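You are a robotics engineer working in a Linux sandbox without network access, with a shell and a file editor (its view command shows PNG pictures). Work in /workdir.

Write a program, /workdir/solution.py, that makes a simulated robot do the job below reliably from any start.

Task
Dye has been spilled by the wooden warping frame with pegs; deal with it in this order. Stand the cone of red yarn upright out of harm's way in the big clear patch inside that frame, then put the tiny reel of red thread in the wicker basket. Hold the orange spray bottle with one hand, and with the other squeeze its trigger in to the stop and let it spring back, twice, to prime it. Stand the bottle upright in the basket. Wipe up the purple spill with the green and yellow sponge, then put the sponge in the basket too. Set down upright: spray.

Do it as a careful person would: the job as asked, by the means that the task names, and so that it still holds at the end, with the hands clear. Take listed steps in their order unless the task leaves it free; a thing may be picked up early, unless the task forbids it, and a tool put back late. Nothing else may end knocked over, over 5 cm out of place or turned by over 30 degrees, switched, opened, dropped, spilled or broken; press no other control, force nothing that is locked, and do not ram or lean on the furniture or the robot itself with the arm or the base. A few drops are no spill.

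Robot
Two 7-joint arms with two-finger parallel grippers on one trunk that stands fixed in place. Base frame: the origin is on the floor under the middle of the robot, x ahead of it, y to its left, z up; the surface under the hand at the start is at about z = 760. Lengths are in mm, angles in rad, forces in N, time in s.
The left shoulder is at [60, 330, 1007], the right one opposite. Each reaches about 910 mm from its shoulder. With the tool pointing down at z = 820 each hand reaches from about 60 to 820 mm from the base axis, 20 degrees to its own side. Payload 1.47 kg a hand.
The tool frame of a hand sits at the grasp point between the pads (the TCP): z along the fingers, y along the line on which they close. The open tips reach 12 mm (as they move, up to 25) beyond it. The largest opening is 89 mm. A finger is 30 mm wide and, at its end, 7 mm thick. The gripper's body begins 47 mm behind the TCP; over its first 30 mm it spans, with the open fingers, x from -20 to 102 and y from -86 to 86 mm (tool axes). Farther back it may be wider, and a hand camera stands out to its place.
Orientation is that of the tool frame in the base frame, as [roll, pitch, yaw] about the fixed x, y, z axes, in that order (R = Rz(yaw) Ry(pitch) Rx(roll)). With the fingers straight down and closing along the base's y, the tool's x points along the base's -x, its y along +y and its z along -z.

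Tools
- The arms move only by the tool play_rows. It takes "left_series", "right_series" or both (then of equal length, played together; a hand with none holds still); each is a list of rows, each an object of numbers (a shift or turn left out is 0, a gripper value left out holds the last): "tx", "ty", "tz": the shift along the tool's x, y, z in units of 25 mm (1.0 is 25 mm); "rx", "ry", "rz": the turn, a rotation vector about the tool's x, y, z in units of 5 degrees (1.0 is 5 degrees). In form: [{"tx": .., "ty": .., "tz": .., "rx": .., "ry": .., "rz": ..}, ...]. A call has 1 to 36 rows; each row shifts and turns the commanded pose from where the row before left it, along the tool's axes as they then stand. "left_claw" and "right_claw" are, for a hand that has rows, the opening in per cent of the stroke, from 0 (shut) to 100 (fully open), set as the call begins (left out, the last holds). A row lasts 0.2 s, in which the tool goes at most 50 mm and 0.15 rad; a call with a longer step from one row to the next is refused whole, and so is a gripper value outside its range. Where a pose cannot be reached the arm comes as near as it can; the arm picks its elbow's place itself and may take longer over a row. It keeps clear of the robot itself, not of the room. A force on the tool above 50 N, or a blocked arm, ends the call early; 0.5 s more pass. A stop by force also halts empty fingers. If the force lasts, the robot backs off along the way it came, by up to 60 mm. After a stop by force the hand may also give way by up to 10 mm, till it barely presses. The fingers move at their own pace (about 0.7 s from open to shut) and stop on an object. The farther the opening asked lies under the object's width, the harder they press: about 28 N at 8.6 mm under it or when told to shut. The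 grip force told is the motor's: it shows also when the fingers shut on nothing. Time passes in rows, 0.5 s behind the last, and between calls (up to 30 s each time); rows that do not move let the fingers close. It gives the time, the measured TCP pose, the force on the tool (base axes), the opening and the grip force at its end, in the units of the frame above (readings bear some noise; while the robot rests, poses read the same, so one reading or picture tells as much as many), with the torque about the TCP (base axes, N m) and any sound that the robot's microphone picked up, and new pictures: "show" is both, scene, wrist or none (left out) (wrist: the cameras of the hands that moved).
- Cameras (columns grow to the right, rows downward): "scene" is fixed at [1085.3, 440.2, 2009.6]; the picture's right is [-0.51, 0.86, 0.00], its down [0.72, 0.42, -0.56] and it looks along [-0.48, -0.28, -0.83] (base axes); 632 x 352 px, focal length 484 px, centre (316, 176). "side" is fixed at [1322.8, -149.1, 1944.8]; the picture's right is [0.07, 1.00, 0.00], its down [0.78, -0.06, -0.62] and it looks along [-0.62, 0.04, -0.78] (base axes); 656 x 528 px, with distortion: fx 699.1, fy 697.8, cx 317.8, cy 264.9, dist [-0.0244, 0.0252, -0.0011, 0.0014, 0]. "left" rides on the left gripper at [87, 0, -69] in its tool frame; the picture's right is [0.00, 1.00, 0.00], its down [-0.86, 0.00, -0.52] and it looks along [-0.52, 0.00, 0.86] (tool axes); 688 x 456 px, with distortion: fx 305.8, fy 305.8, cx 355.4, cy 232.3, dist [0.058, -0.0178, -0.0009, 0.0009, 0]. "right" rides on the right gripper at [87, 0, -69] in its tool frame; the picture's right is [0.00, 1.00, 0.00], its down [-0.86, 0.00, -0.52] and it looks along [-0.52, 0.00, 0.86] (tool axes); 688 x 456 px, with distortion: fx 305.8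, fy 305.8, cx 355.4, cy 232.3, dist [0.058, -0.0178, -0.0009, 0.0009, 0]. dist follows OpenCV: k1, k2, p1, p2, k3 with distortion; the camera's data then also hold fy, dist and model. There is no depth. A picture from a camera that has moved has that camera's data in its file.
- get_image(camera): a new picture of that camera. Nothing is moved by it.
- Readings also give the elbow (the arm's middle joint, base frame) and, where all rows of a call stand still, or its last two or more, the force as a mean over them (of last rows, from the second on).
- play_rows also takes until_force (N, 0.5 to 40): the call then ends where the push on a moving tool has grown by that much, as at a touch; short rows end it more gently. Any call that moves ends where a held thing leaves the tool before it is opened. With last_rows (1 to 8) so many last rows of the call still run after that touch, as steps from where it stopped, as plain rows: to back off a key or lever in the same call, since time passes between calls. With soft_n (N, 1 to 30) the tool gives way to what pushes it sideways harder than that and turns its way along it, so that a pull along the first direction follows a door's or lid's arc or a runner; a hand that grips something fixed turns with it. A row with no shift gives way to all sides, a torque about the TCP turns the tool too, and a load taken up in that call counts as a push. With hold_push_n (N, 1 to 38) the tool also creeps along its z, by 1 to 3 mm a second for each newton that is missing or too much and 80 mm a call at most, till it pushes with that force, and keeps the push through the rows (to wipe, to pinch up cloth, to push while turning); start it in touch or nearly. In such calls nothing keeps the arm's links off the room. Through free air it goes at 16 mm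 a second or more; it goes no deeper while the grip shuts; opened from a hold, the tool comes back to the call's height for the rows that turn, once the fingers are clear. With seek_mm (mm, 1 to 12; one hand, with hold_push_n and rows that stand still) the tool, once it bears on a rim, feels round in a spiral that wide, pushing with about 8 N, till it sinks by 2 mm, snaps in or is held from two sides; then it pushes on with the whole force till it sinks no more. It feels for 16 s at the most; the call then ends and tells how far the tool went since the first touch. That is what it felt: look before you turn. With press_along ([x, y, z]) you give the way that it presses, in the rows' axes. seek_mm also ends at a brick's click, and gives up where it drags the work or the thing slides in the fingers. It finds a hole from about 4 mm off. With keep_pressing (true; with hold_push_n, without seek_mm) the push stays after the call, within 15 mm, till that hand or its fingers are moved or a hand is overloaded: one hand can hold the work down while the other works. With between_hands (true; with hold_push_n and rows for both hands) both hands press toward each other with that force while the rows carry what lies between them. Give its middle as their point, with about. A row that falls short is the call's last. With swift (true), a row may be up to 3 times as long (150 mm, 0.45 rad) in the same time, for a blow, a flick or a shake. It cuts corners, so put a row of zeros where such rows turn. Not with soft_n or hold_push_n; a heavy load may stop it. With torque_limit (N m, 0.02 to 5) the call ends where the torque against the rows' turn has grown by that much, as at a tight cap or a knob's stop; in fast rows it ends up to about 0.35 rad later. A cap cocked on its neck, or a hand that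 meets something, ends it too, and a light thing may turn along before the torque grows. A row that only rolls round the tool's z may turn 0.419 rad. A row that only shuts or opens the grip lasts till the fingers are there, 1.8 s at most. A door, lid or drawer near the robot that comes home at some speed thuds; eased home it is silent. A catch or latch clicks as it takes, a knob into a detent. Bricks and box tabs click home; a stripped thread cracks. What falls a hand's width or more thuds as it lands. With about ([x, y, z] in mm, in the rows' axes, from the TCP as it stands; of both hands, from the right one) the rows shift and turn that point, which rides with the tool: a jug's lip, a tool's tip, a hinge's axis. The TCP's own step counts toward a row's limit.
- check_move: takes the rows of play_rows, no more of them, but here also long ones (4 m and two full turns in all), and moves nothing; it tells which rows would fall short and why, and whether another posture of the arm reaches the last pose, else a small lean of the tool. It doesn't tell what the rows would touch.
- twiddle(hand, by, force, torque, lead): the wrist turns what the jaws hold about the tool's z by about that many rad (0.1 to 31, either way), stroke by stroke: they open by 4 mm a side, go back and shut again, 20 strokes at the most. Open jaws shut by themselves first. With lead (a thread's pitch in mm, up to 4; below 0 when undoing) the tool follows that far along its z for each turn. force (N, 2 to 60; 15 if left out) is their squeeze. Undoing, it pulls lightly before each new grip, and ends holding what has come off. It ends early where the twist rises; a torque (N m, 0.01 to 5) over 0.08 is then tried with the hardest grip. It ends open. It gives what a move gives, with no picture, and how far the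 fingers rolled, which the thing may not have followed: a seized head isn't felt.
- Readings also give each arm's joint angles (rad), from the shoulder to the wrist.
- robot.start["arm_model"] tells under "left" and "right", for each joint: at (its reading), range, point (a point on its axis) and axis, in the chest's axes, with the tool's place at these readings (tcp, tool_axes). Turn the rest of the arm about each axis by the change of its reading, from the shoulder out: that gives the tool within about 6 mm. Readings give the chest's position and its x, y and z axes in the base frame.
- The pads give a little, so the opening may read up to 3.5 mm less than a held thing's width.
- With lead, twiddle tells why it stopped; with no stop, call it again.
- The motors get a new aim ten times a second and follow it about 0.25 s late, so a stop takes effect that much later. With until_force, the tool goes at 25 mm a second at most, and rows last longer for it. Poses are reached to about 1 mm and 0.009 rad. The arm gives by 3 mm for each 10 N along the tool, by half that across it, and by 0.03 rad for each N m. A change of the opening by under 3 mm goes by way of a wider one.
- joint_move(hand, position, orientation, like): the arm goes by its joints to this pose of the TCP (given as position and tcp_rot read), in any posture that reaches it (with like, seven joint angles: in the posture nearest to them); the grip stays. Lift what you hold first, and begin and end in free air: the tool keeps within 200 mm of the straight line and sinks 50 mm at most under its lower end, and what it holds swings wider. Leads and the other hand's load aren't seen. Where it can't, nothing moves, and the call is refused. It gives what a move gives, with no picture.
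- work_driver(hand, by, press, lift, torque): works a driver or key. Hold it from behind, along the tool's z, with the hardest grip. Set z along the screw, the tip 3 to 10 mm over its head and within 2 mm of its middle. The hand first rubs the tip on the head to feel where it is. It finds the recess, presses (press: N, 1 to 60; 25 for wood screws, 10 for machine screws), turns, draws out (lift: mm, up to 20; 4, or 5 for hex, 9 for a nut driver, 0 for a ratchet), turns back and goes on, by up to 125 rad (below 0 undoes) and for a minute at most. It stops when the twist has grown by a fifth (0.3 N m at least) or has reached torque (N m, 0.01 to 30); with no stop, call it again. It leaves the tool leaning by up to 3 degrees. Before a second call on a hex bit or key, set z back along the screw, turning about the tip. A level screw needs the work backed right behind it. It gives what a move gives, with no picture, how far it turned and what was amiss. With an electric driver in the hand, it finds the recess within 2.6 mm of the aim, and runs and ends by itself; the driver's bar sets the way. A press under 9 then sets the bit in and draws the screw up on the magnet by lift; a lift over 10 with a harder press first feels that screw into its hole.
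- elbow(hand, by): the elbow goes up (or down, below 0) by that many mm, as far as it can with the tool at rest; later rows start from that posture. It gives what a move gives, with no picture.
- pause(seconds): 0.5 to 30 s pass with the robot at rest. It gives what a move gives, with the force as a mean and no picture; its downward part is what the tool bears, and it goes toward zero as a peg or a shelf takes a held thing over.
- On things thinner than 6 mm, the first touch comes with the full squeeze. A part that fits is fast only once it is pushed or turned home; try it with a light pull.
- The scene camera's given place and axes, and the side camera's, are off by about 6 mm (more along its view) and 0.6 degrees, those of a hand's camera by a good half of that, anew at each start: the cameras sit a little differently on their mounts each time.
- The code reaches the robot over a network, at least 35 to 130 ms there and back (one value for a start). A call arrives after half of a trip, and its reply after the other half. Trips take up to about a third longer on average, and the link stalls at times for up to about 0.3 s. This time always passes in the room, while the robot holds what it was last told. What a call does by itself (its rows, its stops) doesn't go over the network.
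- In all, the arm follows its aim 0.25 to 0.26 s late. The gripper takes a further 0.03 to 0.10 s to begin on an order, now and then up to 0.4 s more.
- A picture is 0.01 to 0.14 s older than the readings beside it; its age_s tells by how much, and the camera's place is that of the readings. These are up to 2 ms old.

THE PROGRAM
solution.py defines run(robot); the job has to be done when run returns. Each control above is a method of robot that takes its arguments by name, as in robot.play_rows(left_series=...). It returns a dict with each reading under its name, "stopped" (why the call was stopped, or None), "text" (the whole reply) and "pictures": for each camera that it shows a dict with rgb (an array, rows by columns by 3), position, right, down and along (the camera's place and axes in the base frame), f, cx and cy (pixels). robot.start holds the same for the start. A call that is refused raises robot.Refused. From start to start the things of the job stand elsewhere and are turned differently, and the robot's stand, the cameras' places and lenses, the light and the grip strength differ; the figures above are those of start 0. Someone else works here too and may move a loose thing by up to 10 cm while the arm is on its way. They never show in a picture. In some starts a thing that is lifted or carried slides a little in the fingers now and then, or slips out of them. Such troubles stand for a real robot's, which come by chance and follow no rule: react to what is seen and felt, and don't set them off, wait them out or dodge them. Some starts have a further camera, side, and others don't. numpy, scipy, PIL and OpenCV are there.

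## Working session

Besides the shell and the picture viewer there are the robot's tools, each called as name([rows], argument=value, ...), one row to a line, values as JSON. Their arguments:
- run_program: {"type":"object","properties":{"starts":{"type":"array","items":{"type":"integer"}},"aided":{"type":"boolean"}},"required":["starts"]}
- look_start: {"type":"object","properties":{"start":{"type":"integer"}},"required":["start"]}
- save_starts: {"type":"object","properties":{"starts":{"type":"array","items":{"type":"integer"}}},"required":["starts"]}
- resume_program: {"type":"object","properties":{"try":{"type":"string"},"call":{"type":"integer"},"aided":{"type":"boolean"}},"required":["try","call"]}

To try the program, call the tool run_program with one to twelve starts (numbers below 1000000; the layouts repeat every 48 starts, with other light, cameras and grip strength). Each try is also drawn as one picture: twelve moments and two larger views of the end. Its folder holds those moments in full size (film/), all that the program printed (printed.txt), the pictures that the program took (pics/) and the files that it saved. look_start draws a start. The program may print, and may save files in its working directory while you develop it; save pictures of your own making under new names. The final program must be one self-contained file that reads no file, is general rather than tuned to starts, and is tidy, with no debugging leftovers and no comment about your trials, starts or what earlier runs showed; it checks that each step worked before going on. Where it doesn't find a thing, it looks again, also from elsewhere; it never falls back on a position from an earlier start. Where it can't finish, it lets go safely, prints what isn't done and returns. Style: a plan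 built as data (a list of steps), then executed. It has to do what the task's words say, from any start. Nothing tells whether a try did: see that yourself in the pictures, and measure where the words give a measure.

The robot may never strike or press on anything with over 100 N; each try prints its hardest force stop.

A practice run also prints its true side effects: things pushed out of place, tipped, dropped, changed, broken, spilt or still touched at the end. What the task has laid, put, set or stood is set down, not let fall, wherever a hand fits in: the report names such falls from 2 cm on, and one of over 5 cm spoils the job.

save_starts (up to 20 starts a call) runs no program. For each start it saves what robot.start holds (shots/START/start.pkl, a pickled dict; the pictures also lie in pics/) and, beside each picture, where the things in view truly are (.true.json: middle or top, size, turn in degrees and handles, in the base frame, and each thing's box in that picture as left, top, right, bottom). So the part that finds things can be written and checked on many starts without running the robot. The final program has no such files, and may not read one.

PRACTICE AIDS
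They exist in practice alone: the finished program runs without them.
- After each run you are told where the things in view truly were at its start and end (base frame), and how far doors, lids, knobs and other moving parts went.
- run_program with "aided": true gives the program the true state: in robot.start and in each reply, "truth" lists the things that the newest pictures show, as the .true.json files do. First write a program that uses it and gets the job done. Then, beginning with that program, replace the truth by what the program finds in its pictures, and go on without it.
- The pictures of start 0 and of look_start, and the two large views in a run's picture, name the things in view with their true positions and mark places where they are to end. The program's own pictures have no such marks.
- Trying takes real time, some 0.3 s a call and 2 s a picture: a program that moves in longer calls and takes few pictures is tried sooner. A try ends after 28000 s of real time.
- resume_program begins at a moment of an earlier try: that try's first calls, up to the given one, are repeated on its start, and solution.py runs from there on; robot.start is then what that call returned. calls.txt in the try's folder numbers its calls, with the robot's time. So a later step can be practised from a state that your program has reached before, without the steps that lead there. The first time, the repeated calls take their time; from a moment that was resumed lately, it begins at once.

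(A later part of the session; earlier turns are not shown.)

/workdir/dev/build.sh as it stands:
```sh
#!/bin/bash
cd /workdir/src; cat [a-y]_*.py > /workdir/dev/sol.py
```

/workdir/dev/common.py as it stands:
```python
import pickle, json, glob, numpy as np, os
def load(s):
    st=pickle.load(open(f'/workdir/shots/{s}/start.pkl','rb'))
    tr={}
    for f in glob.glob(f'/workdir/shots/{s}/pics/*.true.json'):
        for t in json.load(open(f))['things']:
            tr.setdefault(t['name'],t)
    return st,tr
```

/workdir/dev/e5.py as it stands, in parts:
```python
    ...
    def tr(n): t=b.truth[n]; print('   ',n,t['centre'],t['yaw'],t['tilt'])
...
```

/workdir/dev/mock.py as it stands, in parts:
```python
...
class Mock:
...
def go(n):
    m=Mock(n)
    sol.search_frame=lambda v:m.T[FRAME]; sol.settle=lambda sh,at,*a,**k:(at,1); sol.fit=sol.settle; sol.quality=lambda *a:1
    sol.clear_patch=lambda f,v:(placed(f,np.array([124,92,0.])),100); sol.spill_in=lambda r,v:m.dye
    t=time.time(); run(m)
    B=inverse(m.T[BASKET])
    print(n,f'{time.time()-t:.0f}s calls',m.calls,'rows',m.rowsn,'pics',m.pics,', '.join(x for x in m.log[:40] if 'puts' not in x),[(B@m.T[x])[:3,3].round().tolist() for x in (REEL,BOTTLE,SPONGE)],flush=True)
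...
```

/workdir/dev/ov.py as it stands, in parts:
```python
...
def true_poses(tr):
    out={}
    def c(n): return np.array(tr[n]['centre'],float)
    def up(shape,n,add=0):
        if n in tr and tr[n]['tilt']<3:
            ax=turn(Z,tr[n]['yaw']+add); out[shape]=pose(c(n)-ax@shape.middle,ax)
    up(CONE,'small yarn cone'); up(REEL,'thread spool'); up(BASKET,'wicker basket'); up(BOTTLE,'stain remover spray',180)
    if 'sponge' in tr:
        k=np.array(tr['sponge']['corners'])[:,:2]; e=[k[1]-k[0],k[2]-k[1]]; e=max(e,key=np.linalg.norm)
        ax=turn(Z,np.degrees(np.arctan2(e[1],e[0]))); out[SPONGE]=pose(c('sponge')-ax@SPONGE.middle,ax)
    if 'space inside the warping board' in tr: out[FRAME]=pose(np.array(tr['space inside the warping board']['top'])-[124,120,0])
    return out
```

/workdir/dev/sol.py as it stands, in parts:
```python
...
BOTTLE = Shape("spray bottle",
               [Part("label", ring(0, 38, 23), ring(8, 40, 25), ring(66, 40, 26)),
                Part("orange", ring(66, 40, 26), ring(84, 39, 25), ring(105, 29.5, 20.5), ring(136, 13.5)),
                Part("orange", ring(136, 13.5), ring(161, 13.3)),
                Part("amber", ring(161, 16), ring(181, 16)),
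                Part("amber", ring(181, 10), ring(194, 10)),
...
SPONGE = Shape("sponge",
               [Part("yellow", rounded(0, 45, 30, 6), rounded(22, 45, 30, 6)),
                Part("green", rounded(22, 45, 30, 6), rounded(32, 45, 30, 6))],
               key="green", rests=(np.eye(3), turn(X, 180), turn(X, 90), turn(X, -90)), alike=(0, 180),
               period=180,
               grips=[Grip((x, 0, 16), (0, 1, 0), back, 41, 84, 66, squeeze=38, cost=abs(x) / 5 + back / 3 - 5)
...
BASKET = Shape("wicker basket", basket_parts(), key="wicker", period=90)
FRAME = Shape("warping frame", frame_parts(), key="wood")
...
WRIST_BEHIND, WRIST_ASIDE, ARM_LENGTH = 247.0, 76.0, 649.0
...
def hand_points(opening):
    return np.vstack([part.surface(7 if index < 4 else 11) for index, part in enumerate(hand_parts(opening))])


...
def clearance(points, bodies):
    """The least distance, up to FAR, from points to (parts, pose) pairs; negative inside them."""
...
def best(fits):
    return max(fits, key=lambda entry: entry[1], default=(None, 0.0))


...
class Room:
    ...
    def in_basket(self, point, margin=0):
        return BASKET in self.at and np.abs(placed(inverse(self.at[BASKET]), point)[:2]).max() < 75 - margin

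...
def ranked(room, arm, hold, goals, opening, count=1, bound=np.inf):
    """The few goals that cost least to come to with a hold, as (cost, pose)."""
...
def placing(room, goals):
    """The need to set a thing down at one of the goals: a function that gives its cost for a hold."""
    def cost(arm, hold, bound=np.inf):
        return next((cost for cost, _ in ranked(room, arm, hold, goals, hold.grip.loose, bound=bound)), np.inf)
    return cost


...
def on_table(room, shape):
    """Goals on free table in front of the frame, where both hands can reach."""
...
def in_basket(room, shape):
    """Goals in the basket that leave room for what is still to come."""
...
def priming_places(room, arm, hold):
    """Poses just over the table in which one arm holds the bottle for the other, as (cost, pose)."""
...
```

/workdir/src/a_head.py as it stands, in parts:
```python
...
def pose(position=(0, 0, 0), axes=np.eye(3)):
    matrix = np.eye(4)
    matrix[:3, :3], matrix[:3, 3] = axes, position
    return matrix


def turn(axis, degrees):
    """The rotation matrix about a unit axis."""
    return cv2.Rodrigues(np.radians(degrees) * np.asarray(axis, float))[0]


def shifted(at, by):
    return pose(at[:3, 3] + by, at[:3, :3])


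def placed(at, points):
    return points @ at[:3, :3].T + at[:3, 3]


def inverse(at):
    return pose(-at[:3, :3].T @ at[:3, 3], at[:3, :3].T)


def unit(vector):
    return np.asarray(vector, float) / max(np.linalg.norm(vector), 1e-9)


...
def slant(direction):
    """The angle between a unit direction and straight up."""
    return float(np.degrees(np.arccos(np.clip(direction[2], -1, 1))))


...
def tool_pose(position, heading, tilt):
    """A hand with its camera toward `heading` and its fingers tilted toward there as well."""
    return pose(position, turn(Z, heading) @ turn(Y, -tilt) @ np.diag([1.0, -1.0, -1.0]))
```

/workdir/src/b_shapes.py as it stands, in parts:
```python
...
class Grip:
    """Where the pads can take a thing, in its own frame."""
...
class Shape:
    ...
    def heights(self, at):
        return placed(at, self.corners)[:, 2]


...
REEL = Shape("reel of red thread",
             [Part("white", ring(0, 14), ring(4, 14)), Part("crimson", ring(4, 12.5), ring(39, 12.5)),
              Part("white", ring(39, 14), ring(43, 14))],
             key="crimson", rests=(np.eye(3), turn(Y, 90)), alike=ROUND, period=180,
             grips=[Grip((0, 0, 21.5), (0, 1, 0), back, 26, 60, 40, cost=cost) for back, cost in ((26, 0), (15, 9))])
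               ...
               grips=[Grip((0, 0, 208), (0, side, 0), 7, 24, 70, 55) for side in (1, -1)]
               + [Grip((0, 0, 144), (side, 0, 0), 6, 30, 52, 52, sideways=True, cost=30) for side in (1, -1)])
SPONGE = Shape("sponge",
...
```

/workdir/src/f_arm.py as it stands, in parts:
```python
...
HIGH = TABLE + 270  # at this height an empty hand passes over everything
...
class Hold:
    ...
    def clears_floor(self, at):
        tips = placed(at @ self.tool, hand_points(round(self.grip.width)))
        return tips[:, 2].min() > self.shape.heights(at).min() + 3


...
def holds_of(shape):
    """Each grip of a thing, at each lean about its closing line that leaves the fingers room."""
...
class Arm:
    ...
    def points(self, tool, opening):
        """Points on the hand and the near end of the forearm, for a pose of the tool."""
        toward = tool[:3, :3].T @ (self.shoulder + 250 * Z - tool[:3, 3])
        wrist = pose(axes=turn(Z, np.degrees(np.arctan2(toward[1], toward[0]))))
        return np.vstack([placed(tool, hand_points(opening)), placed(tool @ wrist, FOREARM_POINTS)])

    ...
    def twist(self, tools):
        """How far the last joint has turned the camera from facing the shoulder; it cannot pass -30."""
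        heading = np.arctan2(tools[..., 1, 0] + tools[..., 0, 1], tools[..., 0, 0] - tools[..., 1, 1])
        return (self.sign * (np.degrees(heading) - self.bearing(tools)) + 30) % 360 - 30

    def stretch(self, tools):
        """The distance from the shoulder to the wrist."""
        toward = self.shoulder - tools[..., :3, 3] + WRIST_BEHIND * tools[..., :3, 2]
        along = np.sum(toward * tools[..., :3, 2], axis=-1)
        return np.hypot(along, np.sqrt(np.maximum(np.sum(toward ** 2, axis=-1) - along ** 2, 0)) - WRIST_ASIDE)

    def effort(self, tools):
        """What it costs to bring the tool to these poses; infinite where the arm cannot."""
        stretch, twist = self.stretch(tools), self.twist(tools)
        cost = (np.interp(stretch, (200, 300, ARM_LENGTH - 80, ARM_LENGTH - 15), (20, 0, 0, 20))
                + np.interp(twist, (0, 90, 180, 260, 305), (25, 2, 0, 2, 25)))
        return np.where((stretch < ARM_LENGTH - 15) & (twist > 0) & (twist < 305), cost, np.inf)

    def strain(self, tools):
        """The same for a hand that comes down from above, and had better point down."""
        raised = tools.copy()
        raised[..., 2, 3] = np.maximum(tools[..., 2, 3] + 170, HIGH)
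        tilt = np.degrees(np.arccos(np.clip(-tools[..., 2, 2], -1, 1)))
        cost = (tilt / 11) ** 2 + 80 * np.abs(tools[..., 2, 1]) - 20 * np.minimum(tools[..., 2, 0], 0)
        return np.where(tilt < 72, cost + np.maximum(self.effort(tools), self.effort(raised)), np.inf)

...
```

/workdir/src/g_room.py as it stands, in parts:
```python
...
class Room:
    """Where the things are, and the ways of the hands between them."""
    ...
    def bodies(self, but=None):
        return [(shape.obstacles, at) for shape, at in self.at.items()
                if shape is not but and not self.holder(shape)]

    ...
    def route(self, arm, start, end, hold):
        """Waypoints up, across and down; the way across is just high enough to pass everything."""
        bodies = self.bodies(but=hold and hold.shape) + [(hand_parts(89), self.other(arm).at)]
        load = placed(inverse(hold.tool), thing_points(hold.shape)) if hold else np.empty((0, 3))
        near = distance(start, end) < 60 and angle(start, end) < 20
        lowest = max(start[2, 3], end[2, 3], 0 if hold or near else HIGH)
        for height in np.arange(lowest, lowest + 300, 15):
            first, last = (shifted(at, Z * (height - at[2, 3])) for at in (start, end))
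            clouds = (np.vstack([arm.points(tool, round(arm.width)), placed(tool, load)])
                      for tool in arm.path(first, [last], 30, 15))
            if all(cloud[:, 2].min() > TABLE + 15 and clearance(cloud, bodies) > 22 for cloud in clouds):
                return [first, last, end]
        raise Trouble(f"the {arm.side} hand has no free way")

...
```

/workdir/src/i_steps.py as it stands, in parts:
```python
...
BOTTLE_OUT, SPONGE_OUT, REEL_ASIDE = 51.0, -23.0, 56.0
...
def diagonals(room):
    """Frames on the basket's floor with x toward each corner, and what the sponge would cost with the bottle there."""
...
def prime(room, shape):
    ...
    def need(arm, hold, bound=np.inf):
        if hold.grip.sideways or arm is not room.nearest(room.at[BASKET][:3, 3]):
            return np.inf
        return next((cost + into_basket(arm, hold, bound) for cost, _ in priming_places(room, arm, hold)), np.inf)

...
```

```bash
cd /workdir/src; python3 - <<'EOF'
s=open('g_room.py').read()
s=s.replace('''        lowest = max(start[2, 3], end[2, 3], 0 if hold or near else HIGH)
        for height in np.arange(lowest, lowest + 300, 15):
            first, last = (shifted(at, Z * (height - at[2, 3])) for at in (start, end))
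''','''        lowest = max(start[2, 3], end[2, 3]) if near else min(start[2, 3], end[2, 3]) if hold else HIGH
        for height in np.arange(lowest, HIGH + 200, 15):
            first, last = (shifted(at, Z * max(height - at[2, 3], 0)) for at in (start, end))
''')
open('g_room.py','w').write(s)
s=open('f_arm.py').read()
s=s.replace("return np.where((stretch < ARM_LENGTH - 15) & (twist > 0) & (twist < 305), cost, np.inf)",
"own_side = self.sign * tools[..., 1, 3] > -270\n        return np.where((stretch < ARM_LENGTH - 15) & (twist > 0) & (twist < 305) & own_side, cost, np.inf)")
open('f_arm.py','w').write(s)
s=open('i_steps.py').read()
s=s.replace("if hold.grip.sideways or arm is not","if slant(-hold.tool[:3, 2]) > 35 or arm is not")
open('i_steps.py','w').write(s)
EOF
cd ../dev; ./build.sh; cat > d1.py <<'EOF'
from mock import *
for n in (1,8,17,38,45,0):
    m=Mock(n); room=Room(m); room.at.update({k:m.T[k] for k in (BASKET,FRAME)}); arm=room.arms[0]
    print(n,m.T[BASKET][:2,3],end=' ')
    for frame,later in diagonals(room):
        tool = frame @ tool_pose((SPONGE_OUT - 15, 0, 50), 180, 0)
        b=[(BOTTLE.obstacles, frame @ pose(BOTTLE_OUT * X, turn(Z, 90)))]
        P=arm.points(tool,66)
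        print('| tw',round(float(arm.twist(tool))),'later',round(float(later)),'bask',round(clearance(P,room.bodies()),1),'bot',round(min(clearance(P+k*Z,b) for k in (0,35,75)),1),end=' ')
    print()
m=Mock(5); room=Room(m); room.at.update({k:m.T[k] for k in (BASKET,FRAME,BOTTLE,SPONGE)}); at=m.T[BOTTLE]
for arm in room.arms:
  for h in holds_of(BOTTLE):
    t=at@h.tool
    if slant(-t[:3,2])<72: print(arm.side,h.grip.sideways,h.grip.across,round(slant(-h.tool[:3,2])),round(slant(-t[:3,2])),arm.strain(t).round(),arm.twist(t).round(),arm.stretch(t).round(),h.clears_floor(at),round(placed(t,hand_points(30))[:,2].min()),placing(room,on_table(room,BOTTLE))(arm,h))
EOF
python3 d1.py
```

```text
1 [436. 306.] | tw 123 later 62 bask 3.0 bot 13.0 | tw 205 later 61 bask 3.0 bot 13.9 | tw 292 later 81 bask 3.0 bot 14.0 | tw 31 later 83 bask 3.0 bot 13.5 
8 [422. 212.] | tw -3 later 150 bask 3.0 bot 12.6 | tw 93 later 62 bask 3.0 bot 14.0 | tw 177 later 61 bask 3.0 bot 12.0 | tw 261 later 63 bask 3.0 bot 12.0 
17 [460. 230.] | tw 326 later 150 bask 3.0 bot 14.0 | tw 64 later 69 bask 3.0 bot 12.0 | tw 152 later 61 bask 3.0 bot 13.0 | tw 235 later 62 bask 3.0 bot 14.0 
38 [312. 308.] | tw 223 later 79 bask 3.0 bot 12.0 | tw 313 later 150 bask 3.0 bot 12.0 | tw 56 later 91 bask 3.0 bot 14.0 | tw 144 later 78 bask 3.0 bot 12.0 
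45 [392. 309.] | tw 212 later 62 bask 3.0 bot 14.0 | tw 300 later 94 bask 3.0 bot 12.0 | tw 40 later 89 bask 3.0 bot 14.0 | tw 131 later 64 bask 3.0 bot 13.0 
0 [361. 256.] | tw 18 later 100 bask 3.0 bot 14.0 | tw 112 later 71 bask 3.0 bot 12.0 | tw 194 later 65 bask 3.0 bot 13.6 | tw 279 later 85 bask 3.0 bot 13.5 
left True (1, 0, 0) 110 15 23.0 287.0 474.0 False 759 inf
left True (1, 0, 0) 100 5 20.0 291.0 488.0 False 761 inf
left True (1, 0, 0) 90 5 21.0 295.0 505.0 False 761 inf
left True (1, 0, 0) 80 15 30.0 299.0 525.0 False 759 inf
left True (-1, 0, 0) 80 15 15.0 119.0 525.0 False 759 inf
left True (-1, 0, 0) 90 5 5.0 115.0 505.0 False 761 inf
left True (-1, 0, 0) 100 5 2.0 111.0 488.0 False 761 inf
left True (-1, 0, 0) 110 15 3.0 107.0 474.0 False 759 inf
left True (-1, 0, 0) 120 25 7.0 102.0 464.0 False 757 inf
left True (-1, 0, 0) 130 35 12.0 98.0 457.0 False 756 inf
right True (1, 0, 0) 110 15 27.0 175.0 199.0 False 759 inf
right True (1, 0, 0) 100 5 22.0 175.0 153.0 False 761 inf
right True (1, 0, 0) 90 5 20.0 173.0 108.0 False 761 inf
right True (1, 0, 0) 80 15 22.0 171.0 65.0 False 759 inf
right True (-1, 0, 0) 80 15 inf -9.0 65.0 False 759 inf
right True (-1, 0, 0) 90 5 inf -7.0 108.0 False 761 inf
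right True (-1, 0, 0) 100 5 inf -5.0 153.0 False 761 inf
right True (-1, 0, 0) 110 15 inf -5.0 199.0 False 759 inf
right True (-1, 0, 0) 120 25 inf -4.0 244.0 False 757 inf
right True (-1, 0, 0) 130 35 inf -4.0 287.0 False 756 inf
```

```bash
cd /workdir/dev; python3 - <<'EOF'
s=open('ov.py').read()
s=s.replace("    if 'sponge' in tr:\n","""    if 'stain remover spray' in tr and 'stain remover spray trigger' in tr and tr['stain remover spray']['tilt']>=3:
        t=tr['stain remover spray']; g=tr['stain remover spray trigger']
        ya=unit(-np.array(g['axis'])); cc=np.array(t['centre']); pv=np.array(g['pivot'])-cc
        pv-=ya*(pv@ya); e1=unit(pv); e2=np.cross(ya,e1); best=None
        for s in (1,-1):
            a=np.arctan2(27,90.5)*s; za=e1*np.cos(a)+e2*np.sin(a); xa=unit(pv-90.5*za)
            err=np.linalg.norm(np.array(g['handles'][0])-cc-38*xa-63*za)
            if best is None or err<best[0]: best=(err,xa,za)
        _,xa,za=best; xa=unit(xa-za*(xa@za)); out[BOTTLE]=pose(cc-9.5*xa-112.5*za,np.c_[xa,np.cross(za,xa),za])
    if 'sponge' in tr:
""")
open('ov.py','w').write(s)
s=open('../src/b_shapes.py').read()
s=s.replace("Grip((0, 0, 144), (side, 0, 0), 6, 30, 52, 52, sideways=True, cost=30)","Grip((0, 0, 150), (side, 0, 0), 14, 31, 45, 45, sideways=True, cost=30)")
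open('../src/b_shapes.py','w').write(s)
EOF
./build.sh; cat > d1.py <<'EOF'
from mock import *
m=Mock(5); room=Room(m); room.at.update({k:m.T[k] for k in (BASKET,FRAME,BOTTLE,SPONGE)}); at=m.T[BOTTLE]; print(at.round(2),BOTTLE.heights(at).min())
for arm in room.arms:
  for h in holds_of(BOTTLE):
    t=at@h.tool
    if slant(-t[:3,2])<72 and slant(-h.tool[:3,2])<85: print(arm.side,h.grip.sideways,h.grip.across,round(slant(-h.tool[:3,2])),round(slant(-t[:3,2])),arm.strain(t).round(),arm.twist(t).round(),arm.stretch(t).round(),h.clears_floor(at),round(placed(t,hand_points(30))[:,2].min()),placing(room,on_table(room,BOTTLE))(arm,h))
EOF
python3 d1.py; cat > d2.py <<'EOF'
from mock import *
import mock
ot=sol.take_for
cnt=[0]
def tf(room,shape,need):
    r=ot(room,shape,need)
    if not r:
        cnt[0]+=1
        if cnt[0]>int(sys.argv[2]):
            B=inverse(room.at[BASKET]); print(shape.name,room.at[shape][:3,3],[(x.name[:4],(B@room.at[x])[:3,3].round()) for x in (REEL,BOTTLE)])
            g=in_basket(room,shape); print(len(g[1]),np.sort(g[1])[:5])
            arm=room.arms[0]
            for h in holds_of(shape):
                if slant(-h.tool[:3,2])<5:
                    print(h.grip.point,h.grip.back,h.grip.across,ranked(room,arm,h,g,h.grip.loose)[:1] and ranked(room,arm,h,g,h.grip.loose)[0][0],np.sort(arm.strain(g[0]@h.tool))[:3],arm.strain(room.at[shape]@shape.alike@h.tool), len(priming_places(room,arm,h)) if shape is BOTTLE else '')
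            sys.exit()
    return r
sol.take_for=tf
go(int(sys.argv[1]))
EOF
python3 d2.py 1 2; python3 d2.py 8 1;  python3 d2.py 38 1
```

```text
[[-8.0000e-01  8.0000e-02 -6.0000e-01  3.3392e+02]
 [ 6.0000e-01  5.0000e-02 -8.0000e-01 -1.1916e+02]
 [-3.0000e-02 -1.0000e+00 -9.0000e-02  7.9219e+02]
 [ 0.0000e+00  0.0000e+00  0.0000e+00  1.0000e+00]] 758.9933151350756
left True (1, 0, 0) 50 45 inf 138.0 650.0 False 761 31.075179413619377
left True (1, 0, 0) 60 35 inf 136.0 620.0 False 762 40.242788849907654
left True (1, 0, 0) 70 25 inf 134.0 589.0 True 763 51.04556917291808
left True (1, 0, 0) 80 15 27.0 131.0 558.0 True 765 inf
left True (-1, 0, 0) 80 15 inf 311.0 558.0 True 765 inf
left True (-1, 0, 0) 70 25 inf 314.0 589.0 True 763 69.94742769326072
left True (-1, 0, 0) 60 35 inf 316.0 620.0 False 762 57.777816938658816
left True (-1, 0, 0) 50 45 inf 318.0 650.0 False 761 46.75299221999332
right True (1, 0, 0) 50 45 60.0 269.0 35.0 False 761 33.48958628523122
right True (1, 0, 0) 60 35 62.0 291.0 35.0 False 762 44.793245968640804
right True (1, 0, 0) 70 25 inf 311.0 42.0 True 763 56.456955986751204
right True (1, 0, 0) 80 15 inf 324.0 69.0 True 765 inf
right True (-1, 0, 0) 80 15 25.0 144.0 69.0 True 765 inf
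right True (-1, 0, 0) 70 25 29.0 131.0 42.0 True 763 70.02381824177485
right True (-1, 0, 0) 60 35 34.0 111.0 35.0 False 762 57.861020899982144
right True (-1, 0, 0) 50 45 42.0 89.0 35.0 False 761 46.27262038834077
sponge [3.96000000e+02 1.58669514e-13 7.60000000e+02] [('reel', array([-40., -40.,   8.])), ('spra', array([36., 36.,  8.]))]
284 [23.9977528  23.9977528  24.96751173 24.96751173 24.96751173]
(-15, 0, 16) 16 (0, 1, 0) [] [0.46633806 0.46633806 0.46633806] [       inf 0.33390742] 
(-15, 0, 16) 25 (0, 1, 0) [] [0.46633806 0.46633806 0.46633806] [       inf 0.33390742] 
(0, 0, 16) 16 (0, 1, 0) [] [0.65532584 0.66162531 0.66162531] [     inf 0.344418] 
(0, 0, 16) 25 (0, 1, 0) [] [0.48518537 0.65532584 0.66162531] [     inf 0.344418] 
(15, 0, 16) 16 (0, 1, 0) [] [0.67954162 0.68628078 0.68628078] [       inf 0.35559395] 
(15, 0, 16) 25 (0, 1, 0) [] [0.67954162 0.68628078 0.68628078] [       inf 0.35559395] 
spray bottle [ 387.77275866 -214.75        760.        ] [('reel', array([-40.,  40.,   8.])), ('spra', array([ 376., -205.,   -0.]))]
72 [81.76132924 81.76132924 84.40336985 84.40336985 91.36796906]
(0, 0, 208) 7 (0, 1, 0) 84.52101074248318 [0.05686459 0.05761142 0.05837811] [inf] 14
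(0, 0, 208) 7 (0, -1, 0) 84.52101074248318 [0.05686459 0.05761142 0.05837811] [inf] 14
sponge [ 3.76000000e+02 -6.41778491e-14  7.60000000e+02] [('reel', array([-40., -40.,   8.])), ('spra', array([36., 36.,  8.]))]
296 [23.9977528  23.9977528  24.96751173 24.96751173 24.96751173]
(-15, 0, 16) 16 (0, 1, 0) [] [15.30054491 15.83510031 15.9206635 ] [14.47633079  1.59948731] 
(-15, 0, 16) 25 (0, 1, 0) [] [14.67263728 15.20279153 15.28434451] [14.47633079  1.59948731] 
(0, 0, 16) 16 (0, 1, 0) [] [17.60243988 17.82466211 18.20499488] [15.40808879  1.63926184] 
(0, 0, 16) 25 (0, 1, 0) [] [16.94216533 17.16438755 17.53570565] [15.40808879  1.63926184] 
(15, 0, 16) 16 (0, 1, 0) [] [19.72373633 19.83552766 20.30398016] [16.32290305  1.67977306] 
(15, 0, 16) 25 (0, 1, 0) [] [19.03447501 19.1406045  19.60528931] [16.32290305  1.67977306] 
```

```bash
cd /workdir; ls -la . src dev; wc -l src/*; cat dev/build.sh; cat src/a_head.py src/b_shapes.py
```

```text
.:
total 40
drwxr-xr-x  8 agent agent 4096 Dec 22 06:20 .
drwxr-xr-x 22 root  root  4096 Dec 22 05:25 ..
drwxr-xr-x  2 agent agent 4096 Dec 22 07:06 dev
drwxr-xr-x  2 agent agent 4096 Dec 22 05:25 pics
drwxr-xr-x  8 agent agent 4096 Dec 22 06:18 runs
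drwxr-xr-x 62 agent agent 4096 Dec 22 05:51 shots
-rw-r--r--  1 agent agent 6952 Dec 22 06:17 solution.py
drwxr-xr-x  2 agent agent 4096 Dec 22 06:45 src
drwxr-xr-x  3 agent agent 4096 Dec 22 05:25 start0

dev:
total 23044
drwxr-xr-x 2 agent agent    4096 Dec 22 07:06 .
drwxr-xr-x 8 agent agent    4096 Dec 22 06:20 ..
-rwxr-xr-x 1 agent agent      66 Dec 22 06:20 build.sh
-rw-r--r-- 1 agent agent    3224 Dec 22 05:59 colours.py
-rw-r--r-- 1 agent agent     296 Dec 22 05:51 common.py
-rw-r--r-- 1 agent agent 3211806 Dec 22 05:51 crop.png
-rw-r--r-- 1 agent agent     940 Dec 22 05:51 crop.py
-rw-r--r-- 1 agent agent     561 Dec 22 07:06 d1.py
-rw-r--r-- 1 agent agent     866 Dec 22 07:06 d2.py
-rw-r--r-- 1 agent agent    1640 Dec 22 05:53 e1.py
-rw-r--r-- 1 agent agent    1769 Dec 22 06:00 e2.py
-rw-r--r-- 1 agent agent    2338 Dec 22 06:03 e3.py
-rw-r--r-- 1 agent agent    1669 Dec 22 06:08 e4.py
-rw-r--r-- 1 agent agent    3104 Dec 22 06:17 e5.py
-rw-r--r-- 1 agent agent    3848 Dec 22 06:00 lib0.py
-rw-r--r-- 1 agent agent     636 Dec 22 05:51 list.py
-rw-r--r-- 1 agent agent 4106601 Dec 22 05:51 m_scene.png
-rw-r--r-- 1 agent agent 4902980 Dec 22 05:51 m_side.png
-rw-r--r-- 1 agent agent    4195 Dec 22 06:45 mock.py
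-rw-r--r-- 1 agent agent     691 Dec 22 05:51 mont.py
-rw-r--r-- 1 agent agent    2077 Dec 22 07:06 ov.py
-rw-r--r-- 1 agent agent 1956294 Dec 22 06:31 r.png
-rw-r--r-- 1 agent agent 2662301 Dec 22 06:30 r2.png
-rw-r--r-- 1 agent agent    2132 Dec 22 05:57 rect.py
-rw-r--r-- 1 agent agent 3209099 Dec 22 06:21 s1.png
-rw-r--r-- 1 agent agent 3362379 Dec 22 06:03 s2.png
-rw-r--r-- 1 agent agent     542 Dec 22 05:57 sheet.py
-rw-r--r-- 1 agent agent   61289 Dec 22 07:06 sol.py
-rw-r--r-- 1 agent agent    1341 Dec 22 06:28 t1.py
-rw-r--r-- 1 agent agent     793 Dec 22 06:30 t2.py
-rw-r--r-- 1 agent agent     735 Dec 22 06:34 t3.py
-rw-r--r-- 1 agent agent     560 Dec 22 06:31 t4.py
-rw-r--r-- 1 agent agent    1295 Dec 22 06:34 t5.py
-rw-r--r-- 1 agent agent    1222 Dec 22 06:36 t6.py

src:
total 84
drwxr-xr-x 2 agent agent 4096 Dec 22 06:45 .
drwxr-xr-x 8 agent agent 4096 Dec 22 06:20 ..
-rw-r--r-- 1 agent agent 2176 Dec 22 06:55 a_head.py
-rw-r--r-- 1 agent agent 7954 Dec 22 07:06 b_shapes.py
-rw-r--r-- 1 agent agent 9184 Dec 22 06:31 c_vision.py
-rw-r--r-- 1 agent agent 3046 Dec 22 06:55 d_body.py
-rw-r--r-- 1 agent agent 3904 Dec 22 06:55 e_find.py
-rw-r--r-- 1 agent agent 8513 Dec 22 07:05 f_arm.py
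-rw-r--r-- 1 agent agent 7655 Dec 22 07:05 g_room.py
-rw-r--r-- 1 agent agent 7626 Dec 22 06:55 h_carry.py
-rw-r--r-- 1 agent agent 9724 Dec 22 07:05 i_steps.py
-rw-r--r-- 1 agent agent 1507 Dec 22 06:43 j_plan.py
   76 src/a_head.py
  151 src/b_shapes.py
  189 src/c_vision.py
   69 src/d_body.py
   83 src/e_find.py
  178 src/f_arm.py
  157 src/g_room.py
  166 src/h_carry.py
  215 src/i_steps.py
   47 src/j_plan.py
 1331 total
#!/bin/bash
cd /workdir/src; cat [a-y]_*.py > /workdir/dev/sol.py
"""Deal with a dye spill beside a warping frame, with two arms.

The job is the list PLAN at the end of this file. Things are found by fitting their shapes to the
colours in the scene and hand pictures. Grips and paths are chosen by their clearance to those
shapes. Every step is repeated until the pictures and readings show that it has worked.

Lengths are in mm and angles in degrees. A pose is a 4 x 4 matrix in the base frame.
"""
from copy import copy
from dataclasses import dataclass
from functools import lru_cache, reduce
from itertools import product

import cv2
import numpy as np
from scipy.spatial import ConvexHull
from scipy.spatial.transform import Rotation

TABLE = 760.0
CELL = 2.0  # the spacing of grids
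X, Y, Z = np.eye(3)
SIDES = {"left": 1, "right": -1}


# ---------------------------------------------------------------------------------------- geometry

def pose(position=(0, 0, 0), axes=np.eye(3)):
    matrix = np.eye(4)
    matrix[:3, :3], matrix[:3, 3] = axes, position
    return matrix


def turn(axis, degrees):
    """The rotation matrix about a unit axis."""
    return cv2.Rodrigues(np.radians(degrees) * np.asarray(axis, float))[0]


def shifted(at, by):
    return pose(at[:3, 3] + by, at[:3, :3])


def placed(at, points):
    return points @ at[:3, :3].T + at[:3, 3]


def inverse(at):
    return pose(-at[:3, :3].T @ at[:3, 3], at[:3, :3].T)


def unit(vector):
    return np.asarray(vector, float) / max(np.linalg.norm(vector), 1e-9)


def distance(a, b):
    return float(np.linalg.norm(a[:3, 3] - b[:3, 3]))


def angle(a, b):
    """The angle between the orientations of two poses."""
    return float(np.degrees(np.arccos(np.clip((np.sum(a[:3, :3] * b[:3, :3]) - 1) / 2, -1, 1))))


def slant(direction):
    """The angle between a unit direction and straight up."""
    return float(np.degrees(np.arccos(np.clip(direction[2], -1, 1))))


def wrapped(degrees):
    return (degrees + 180) % 360 - 180


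def tool_pose(position, heading, tilt):
    """A hand with its camera toward `heading` and its fingers tilted toward there as well."""
    return pose(position, turn(Z, heading) @ turn(Y, -tilt) @ np.diag([1.0, -1.0, -1.0]))


# ------------------------------------------------------------------------------------------ shapes

def ring(z, radius, depth=None, at=(0, 0), count=16):
    around = np.linspace(0, 2 * np.pi, count, endpoint=False)
    return np.c_[at[0] + radius * np.cos(around), at[1] + (depth or radius) * np.sin(around),
                 np.full(count, z)]


def box(xs, ys, zs):
    return np.array(list(product(xs, ys, zs)), float)


def slab(outline, half_width):
    """An outline of (x, z) points, widened along y."""
    return np.array([(x, y, z) for x, z in outline for y in (-half_width, half_width)], float)


def rounded(z, half_x, half_y, radius):
    """The twelve points round a rectangle with rounded corners."""
    around = np.radians([90 * corner + step for corner in range(4) for step in (0, 45, 90)])
    signs = np.repeat([(1, 1), (-1, 1), (-1, -1), (1, -1)], 3, axis=0)
    flat = signs * (half_x - radius, half_y - radius) + radius * np.c_[np.cos(around), np.sin(around)]
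    return np.c_[flat, np.full(12, z)]


class Part:
    """A convex piece of one colour."""

    def __init__(self, colour, *points):
        self.colour = colour
        self.corners = np.vstack(points)
        self.middle = (self.corners.min(0) + self.corners.max(0)) / 2
        self.half = (self.corners.max(0) - self.corners.min(0)) / 2
        self.hull = ConvexHull(self.corners)
        bounds = [np.c_[side * np.eye(3), -side * self.middle - self.half] for side in (1, -1)]
        self.planes = np.unique(np.vstack([self.hull.equations, *bounds]).round(3), axis=0)

    def surface(self, spacing):
        """Points spread over the faces, about `spacing` apart, the corners among them."""
        points = [self.corners]
        for a, b, c in self.corners[self.hull.simplices]:
            steps = int(2 * max(map(np.linalg.norm, (a - b, b - c, c - a))) / spacing) + 1
            u, v = np.nonzero(np.add.outer(np.arange(steps + 1), np.arange(steps + 1)) <= steps)
            points.append(a + np.outer(u, b - a) / steps + np.outer(v, c - a) / steps)
        points = np.vstack(points)
        return points[np.unique(np.round(points / spacing), axis=0, return_index=True)[1]]


@dataclass(frozen=True)
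class Grip:
    """Where the pads can take a thing, in its own frame."""
    point: tuple
    across: tuple           # the line on which the fingers close
    back: float             # how far the TCP stays short of the point
    width: float            # the opening that is read while the thing is held
    opening: float          # the opening to come with
    loose: float            # the opening to go with
    squeeze: float = 0.0    # the opening to ask for
    sideways: bool = False  # the fingers must come and go square to the thing's axis
    cost: float = 0.0


class Shape:
    """A kind of thing. Its frame has its origin under its middle, with z up when it stands."""

    def __init__(self, name, parts, key, rests=(np.eye(3),), alike=(0,), period=360, grips=()):
        self.name, self.parts, self.grips = name, parts, grips
        self.key = key        # the colour to search for
        self.rests = rests    # the ways in which it can lie on a floor
        self.period = period  # the turn on the floor after which it looks the same
        self.alike = np.array([pose(axes=turn(Z, degrees)) for degrees in alike])  # the same, about its axis
        self.obstacles = tuple(part for part in parts if part.corners[:, 2].max() > BASKET_FLOOR)
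        self.corners = np.vstack([part.corners for part in parts])
        self.middle = (self.corners.min(0) + self.corners.max(0)) / 2
        self.radius = np.linalg.norm(self.corners - self.middle, axis=1).max()

    def resting(self, xy, heading, rest=np.eye(3), floor=TABLE):
        """Its pose when it rests on a floor with its middle over `xy`."""
        axes = turn(Z, heading) @ rest
        return pose([*(xy[:2] - (axes @ self.middle)[:2]), floor - (self.corners @ axes[2]).min()], axes)

    def spins(self, axes):
        """Whether it is round and stands on its end."""
        return len(self.alike) == len(ROUND) and abs(axes[2, 2]) > 0.99

    def centre(self, at):
        return placed(at, self.middle)

    def heights(self, at):
        return placed(at, self.corners)[:, 2]


def basket_parts():
    rings = [rounded(0, 77, 77, 20), rounded(8, 72, 72, 15), rounded(89, 80, 80, 17), rounded(85, 93, 93, 28)]
    spans = [(3 * corner + a, 3 * corner + b) for corner in range(4) for a, b in ((0, 2), (2, 3))]
    walls = [Part("wicker", *[r[np.arange(a, b + 1) % 12] for r in rings]) for a, b in spans]
    return walls + [Part("wicker", rings[0], rounded(BASKET_FLOOR, 77, 77, 20))]


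def frame_parts():
    """Seen from the middle of the rail that bears the hank, with x into the frame."""
    parts = [Part("wood", box((x - 20, x + 20), (-295, 295), (0, 26))) for x in (0, FRAME_DEPTH)]
    parts.append(Part("hank", box((-23, 23), (-270, 270), (30, 76))))
    pegs = [(0, y, 76, 143) for y in (-122, 0, 122)]
    for y in (-248, 248):
        parts.append(Part("wood", box((-45, FRAME_DEPTH + 40), (y - 20, y + 20), (26, 50))))
        pegs += [(0, y, 76, 162)] + [(x, y, 50, 162) for x in (83, 170, 257, 344)]
    return parts + [Part("wood", ring(low, 8, at=(x, y), count=6), ring(high, 8, at=(x, y), count=6))
                    for x, y, low, high in pegs]


ROUND = range(0, 360, 15)
BASKET_FLOOR = 8.0
FRAME_DEPTH = 450.0
FRAME_INSIDE = ((23, FRAME_DEPTH - 20), (-228, 228))

CONE = Shape("cone of red yarn",
             [Part("red", ring(0, 41), ring(169, 29.5)), Part("core", ring(169, 16), ring(174, 16))],
             key="red", rests=(np.eye(3), turn(Y, 93.9)), alike=ROUND,
             grips=[Grip((0, 0, 145), (0, 1, 0), 5, 65, 89, 89)])
REEL = Shape("reel of red thread",
             [Part("white", ring(0, 14), ring(4, 14)), Part("crimson", ring(4, 12.5), ring(39, 12.5)),
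              Part("white", ring(39, 14), ring(43, 14))],
             key="crimson", rests=(np.eye(3), turn(Y, 90)), alike=ROUND, period=180,
             grips=[Grip((0, 0, 21.5), (0, 1, 0), back, 26, 60, 40, cost=cost) for back, cost in ((26, 0), (15, 9))])
BOTTLE = Shape("spray bottle",
               [Part("label", ring(0, 38, 23), ring(8, 40, 25), ring(66, 40, 26)),
                Part("orange", ring(66, 40, 26), ring(84, 39, 25), ring(105, 29.5, 20.5), ring(136, 13.5)),
                Part("orange", ring(136, 13.5), ring(161, 13.3)),
                Part("amber", ring(161, 16), ring(181, 16)),
                Part("amber", ring(181, 10), ring(194, 10)),
                Part("white", slab([(-34, 200), (-30, 218), (-22, 222), (45, 225), (45, 202), (10, 194),
                                    (-18, 193)], 12)),
                Part("white", slab([(-40, 184), (-34, 200), (-18, 193), (-34, 181)], 11)),
                Part("amber", box((45, 59), (-8, 8), (206, 222))),
                Part("amber", slab([(33, 200), (42, 200), (47, 174), (39, 174)], 7)),
                Part("amber", slab([(39, 174), (47, 174), (44, 155), (39, 155)], 7))],
               key="orange", rests=(np.eye(3), turn(X, 95), turn(X, -95)),
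               grips=[Grip((0, 0, 208), (0, side, 0), 7, 24, 70, 55) for side in (1, -1)]
               + [Grip((0, 0, 150), (side, 0, 0), 14, 31, 45, 45, sideways=True, cost=30) for side in (1, -1)])
SPONGE = Shape("sponge",
               [Part("yellow", rounded(0, 45, 30, 6), rounded(22, 45, 30, 6)),
                Part("green", rounded(22, 45, 30, 6), rounded(32, 45, 30, 6))],
               key="green", rests=(np.eye(3), turn(X, 180), turn(X, 90), turn(X, -90)), alike=(0, 180),
               period=180,
               grips=[Grip((x, 0, 16), (0, 1, 0), back, 41, 84, 66, squeeze=38, cost=abs(x) / 5 + back / 3 - 5)
                      for x in (-15, 0, 15) for back in (16, 25)])
BASKET = Shape("wicker basket", basket_parts(), key="wicker", period=90)
FRAME = Shape("warping frame", frame_parts(), key="wood")
```

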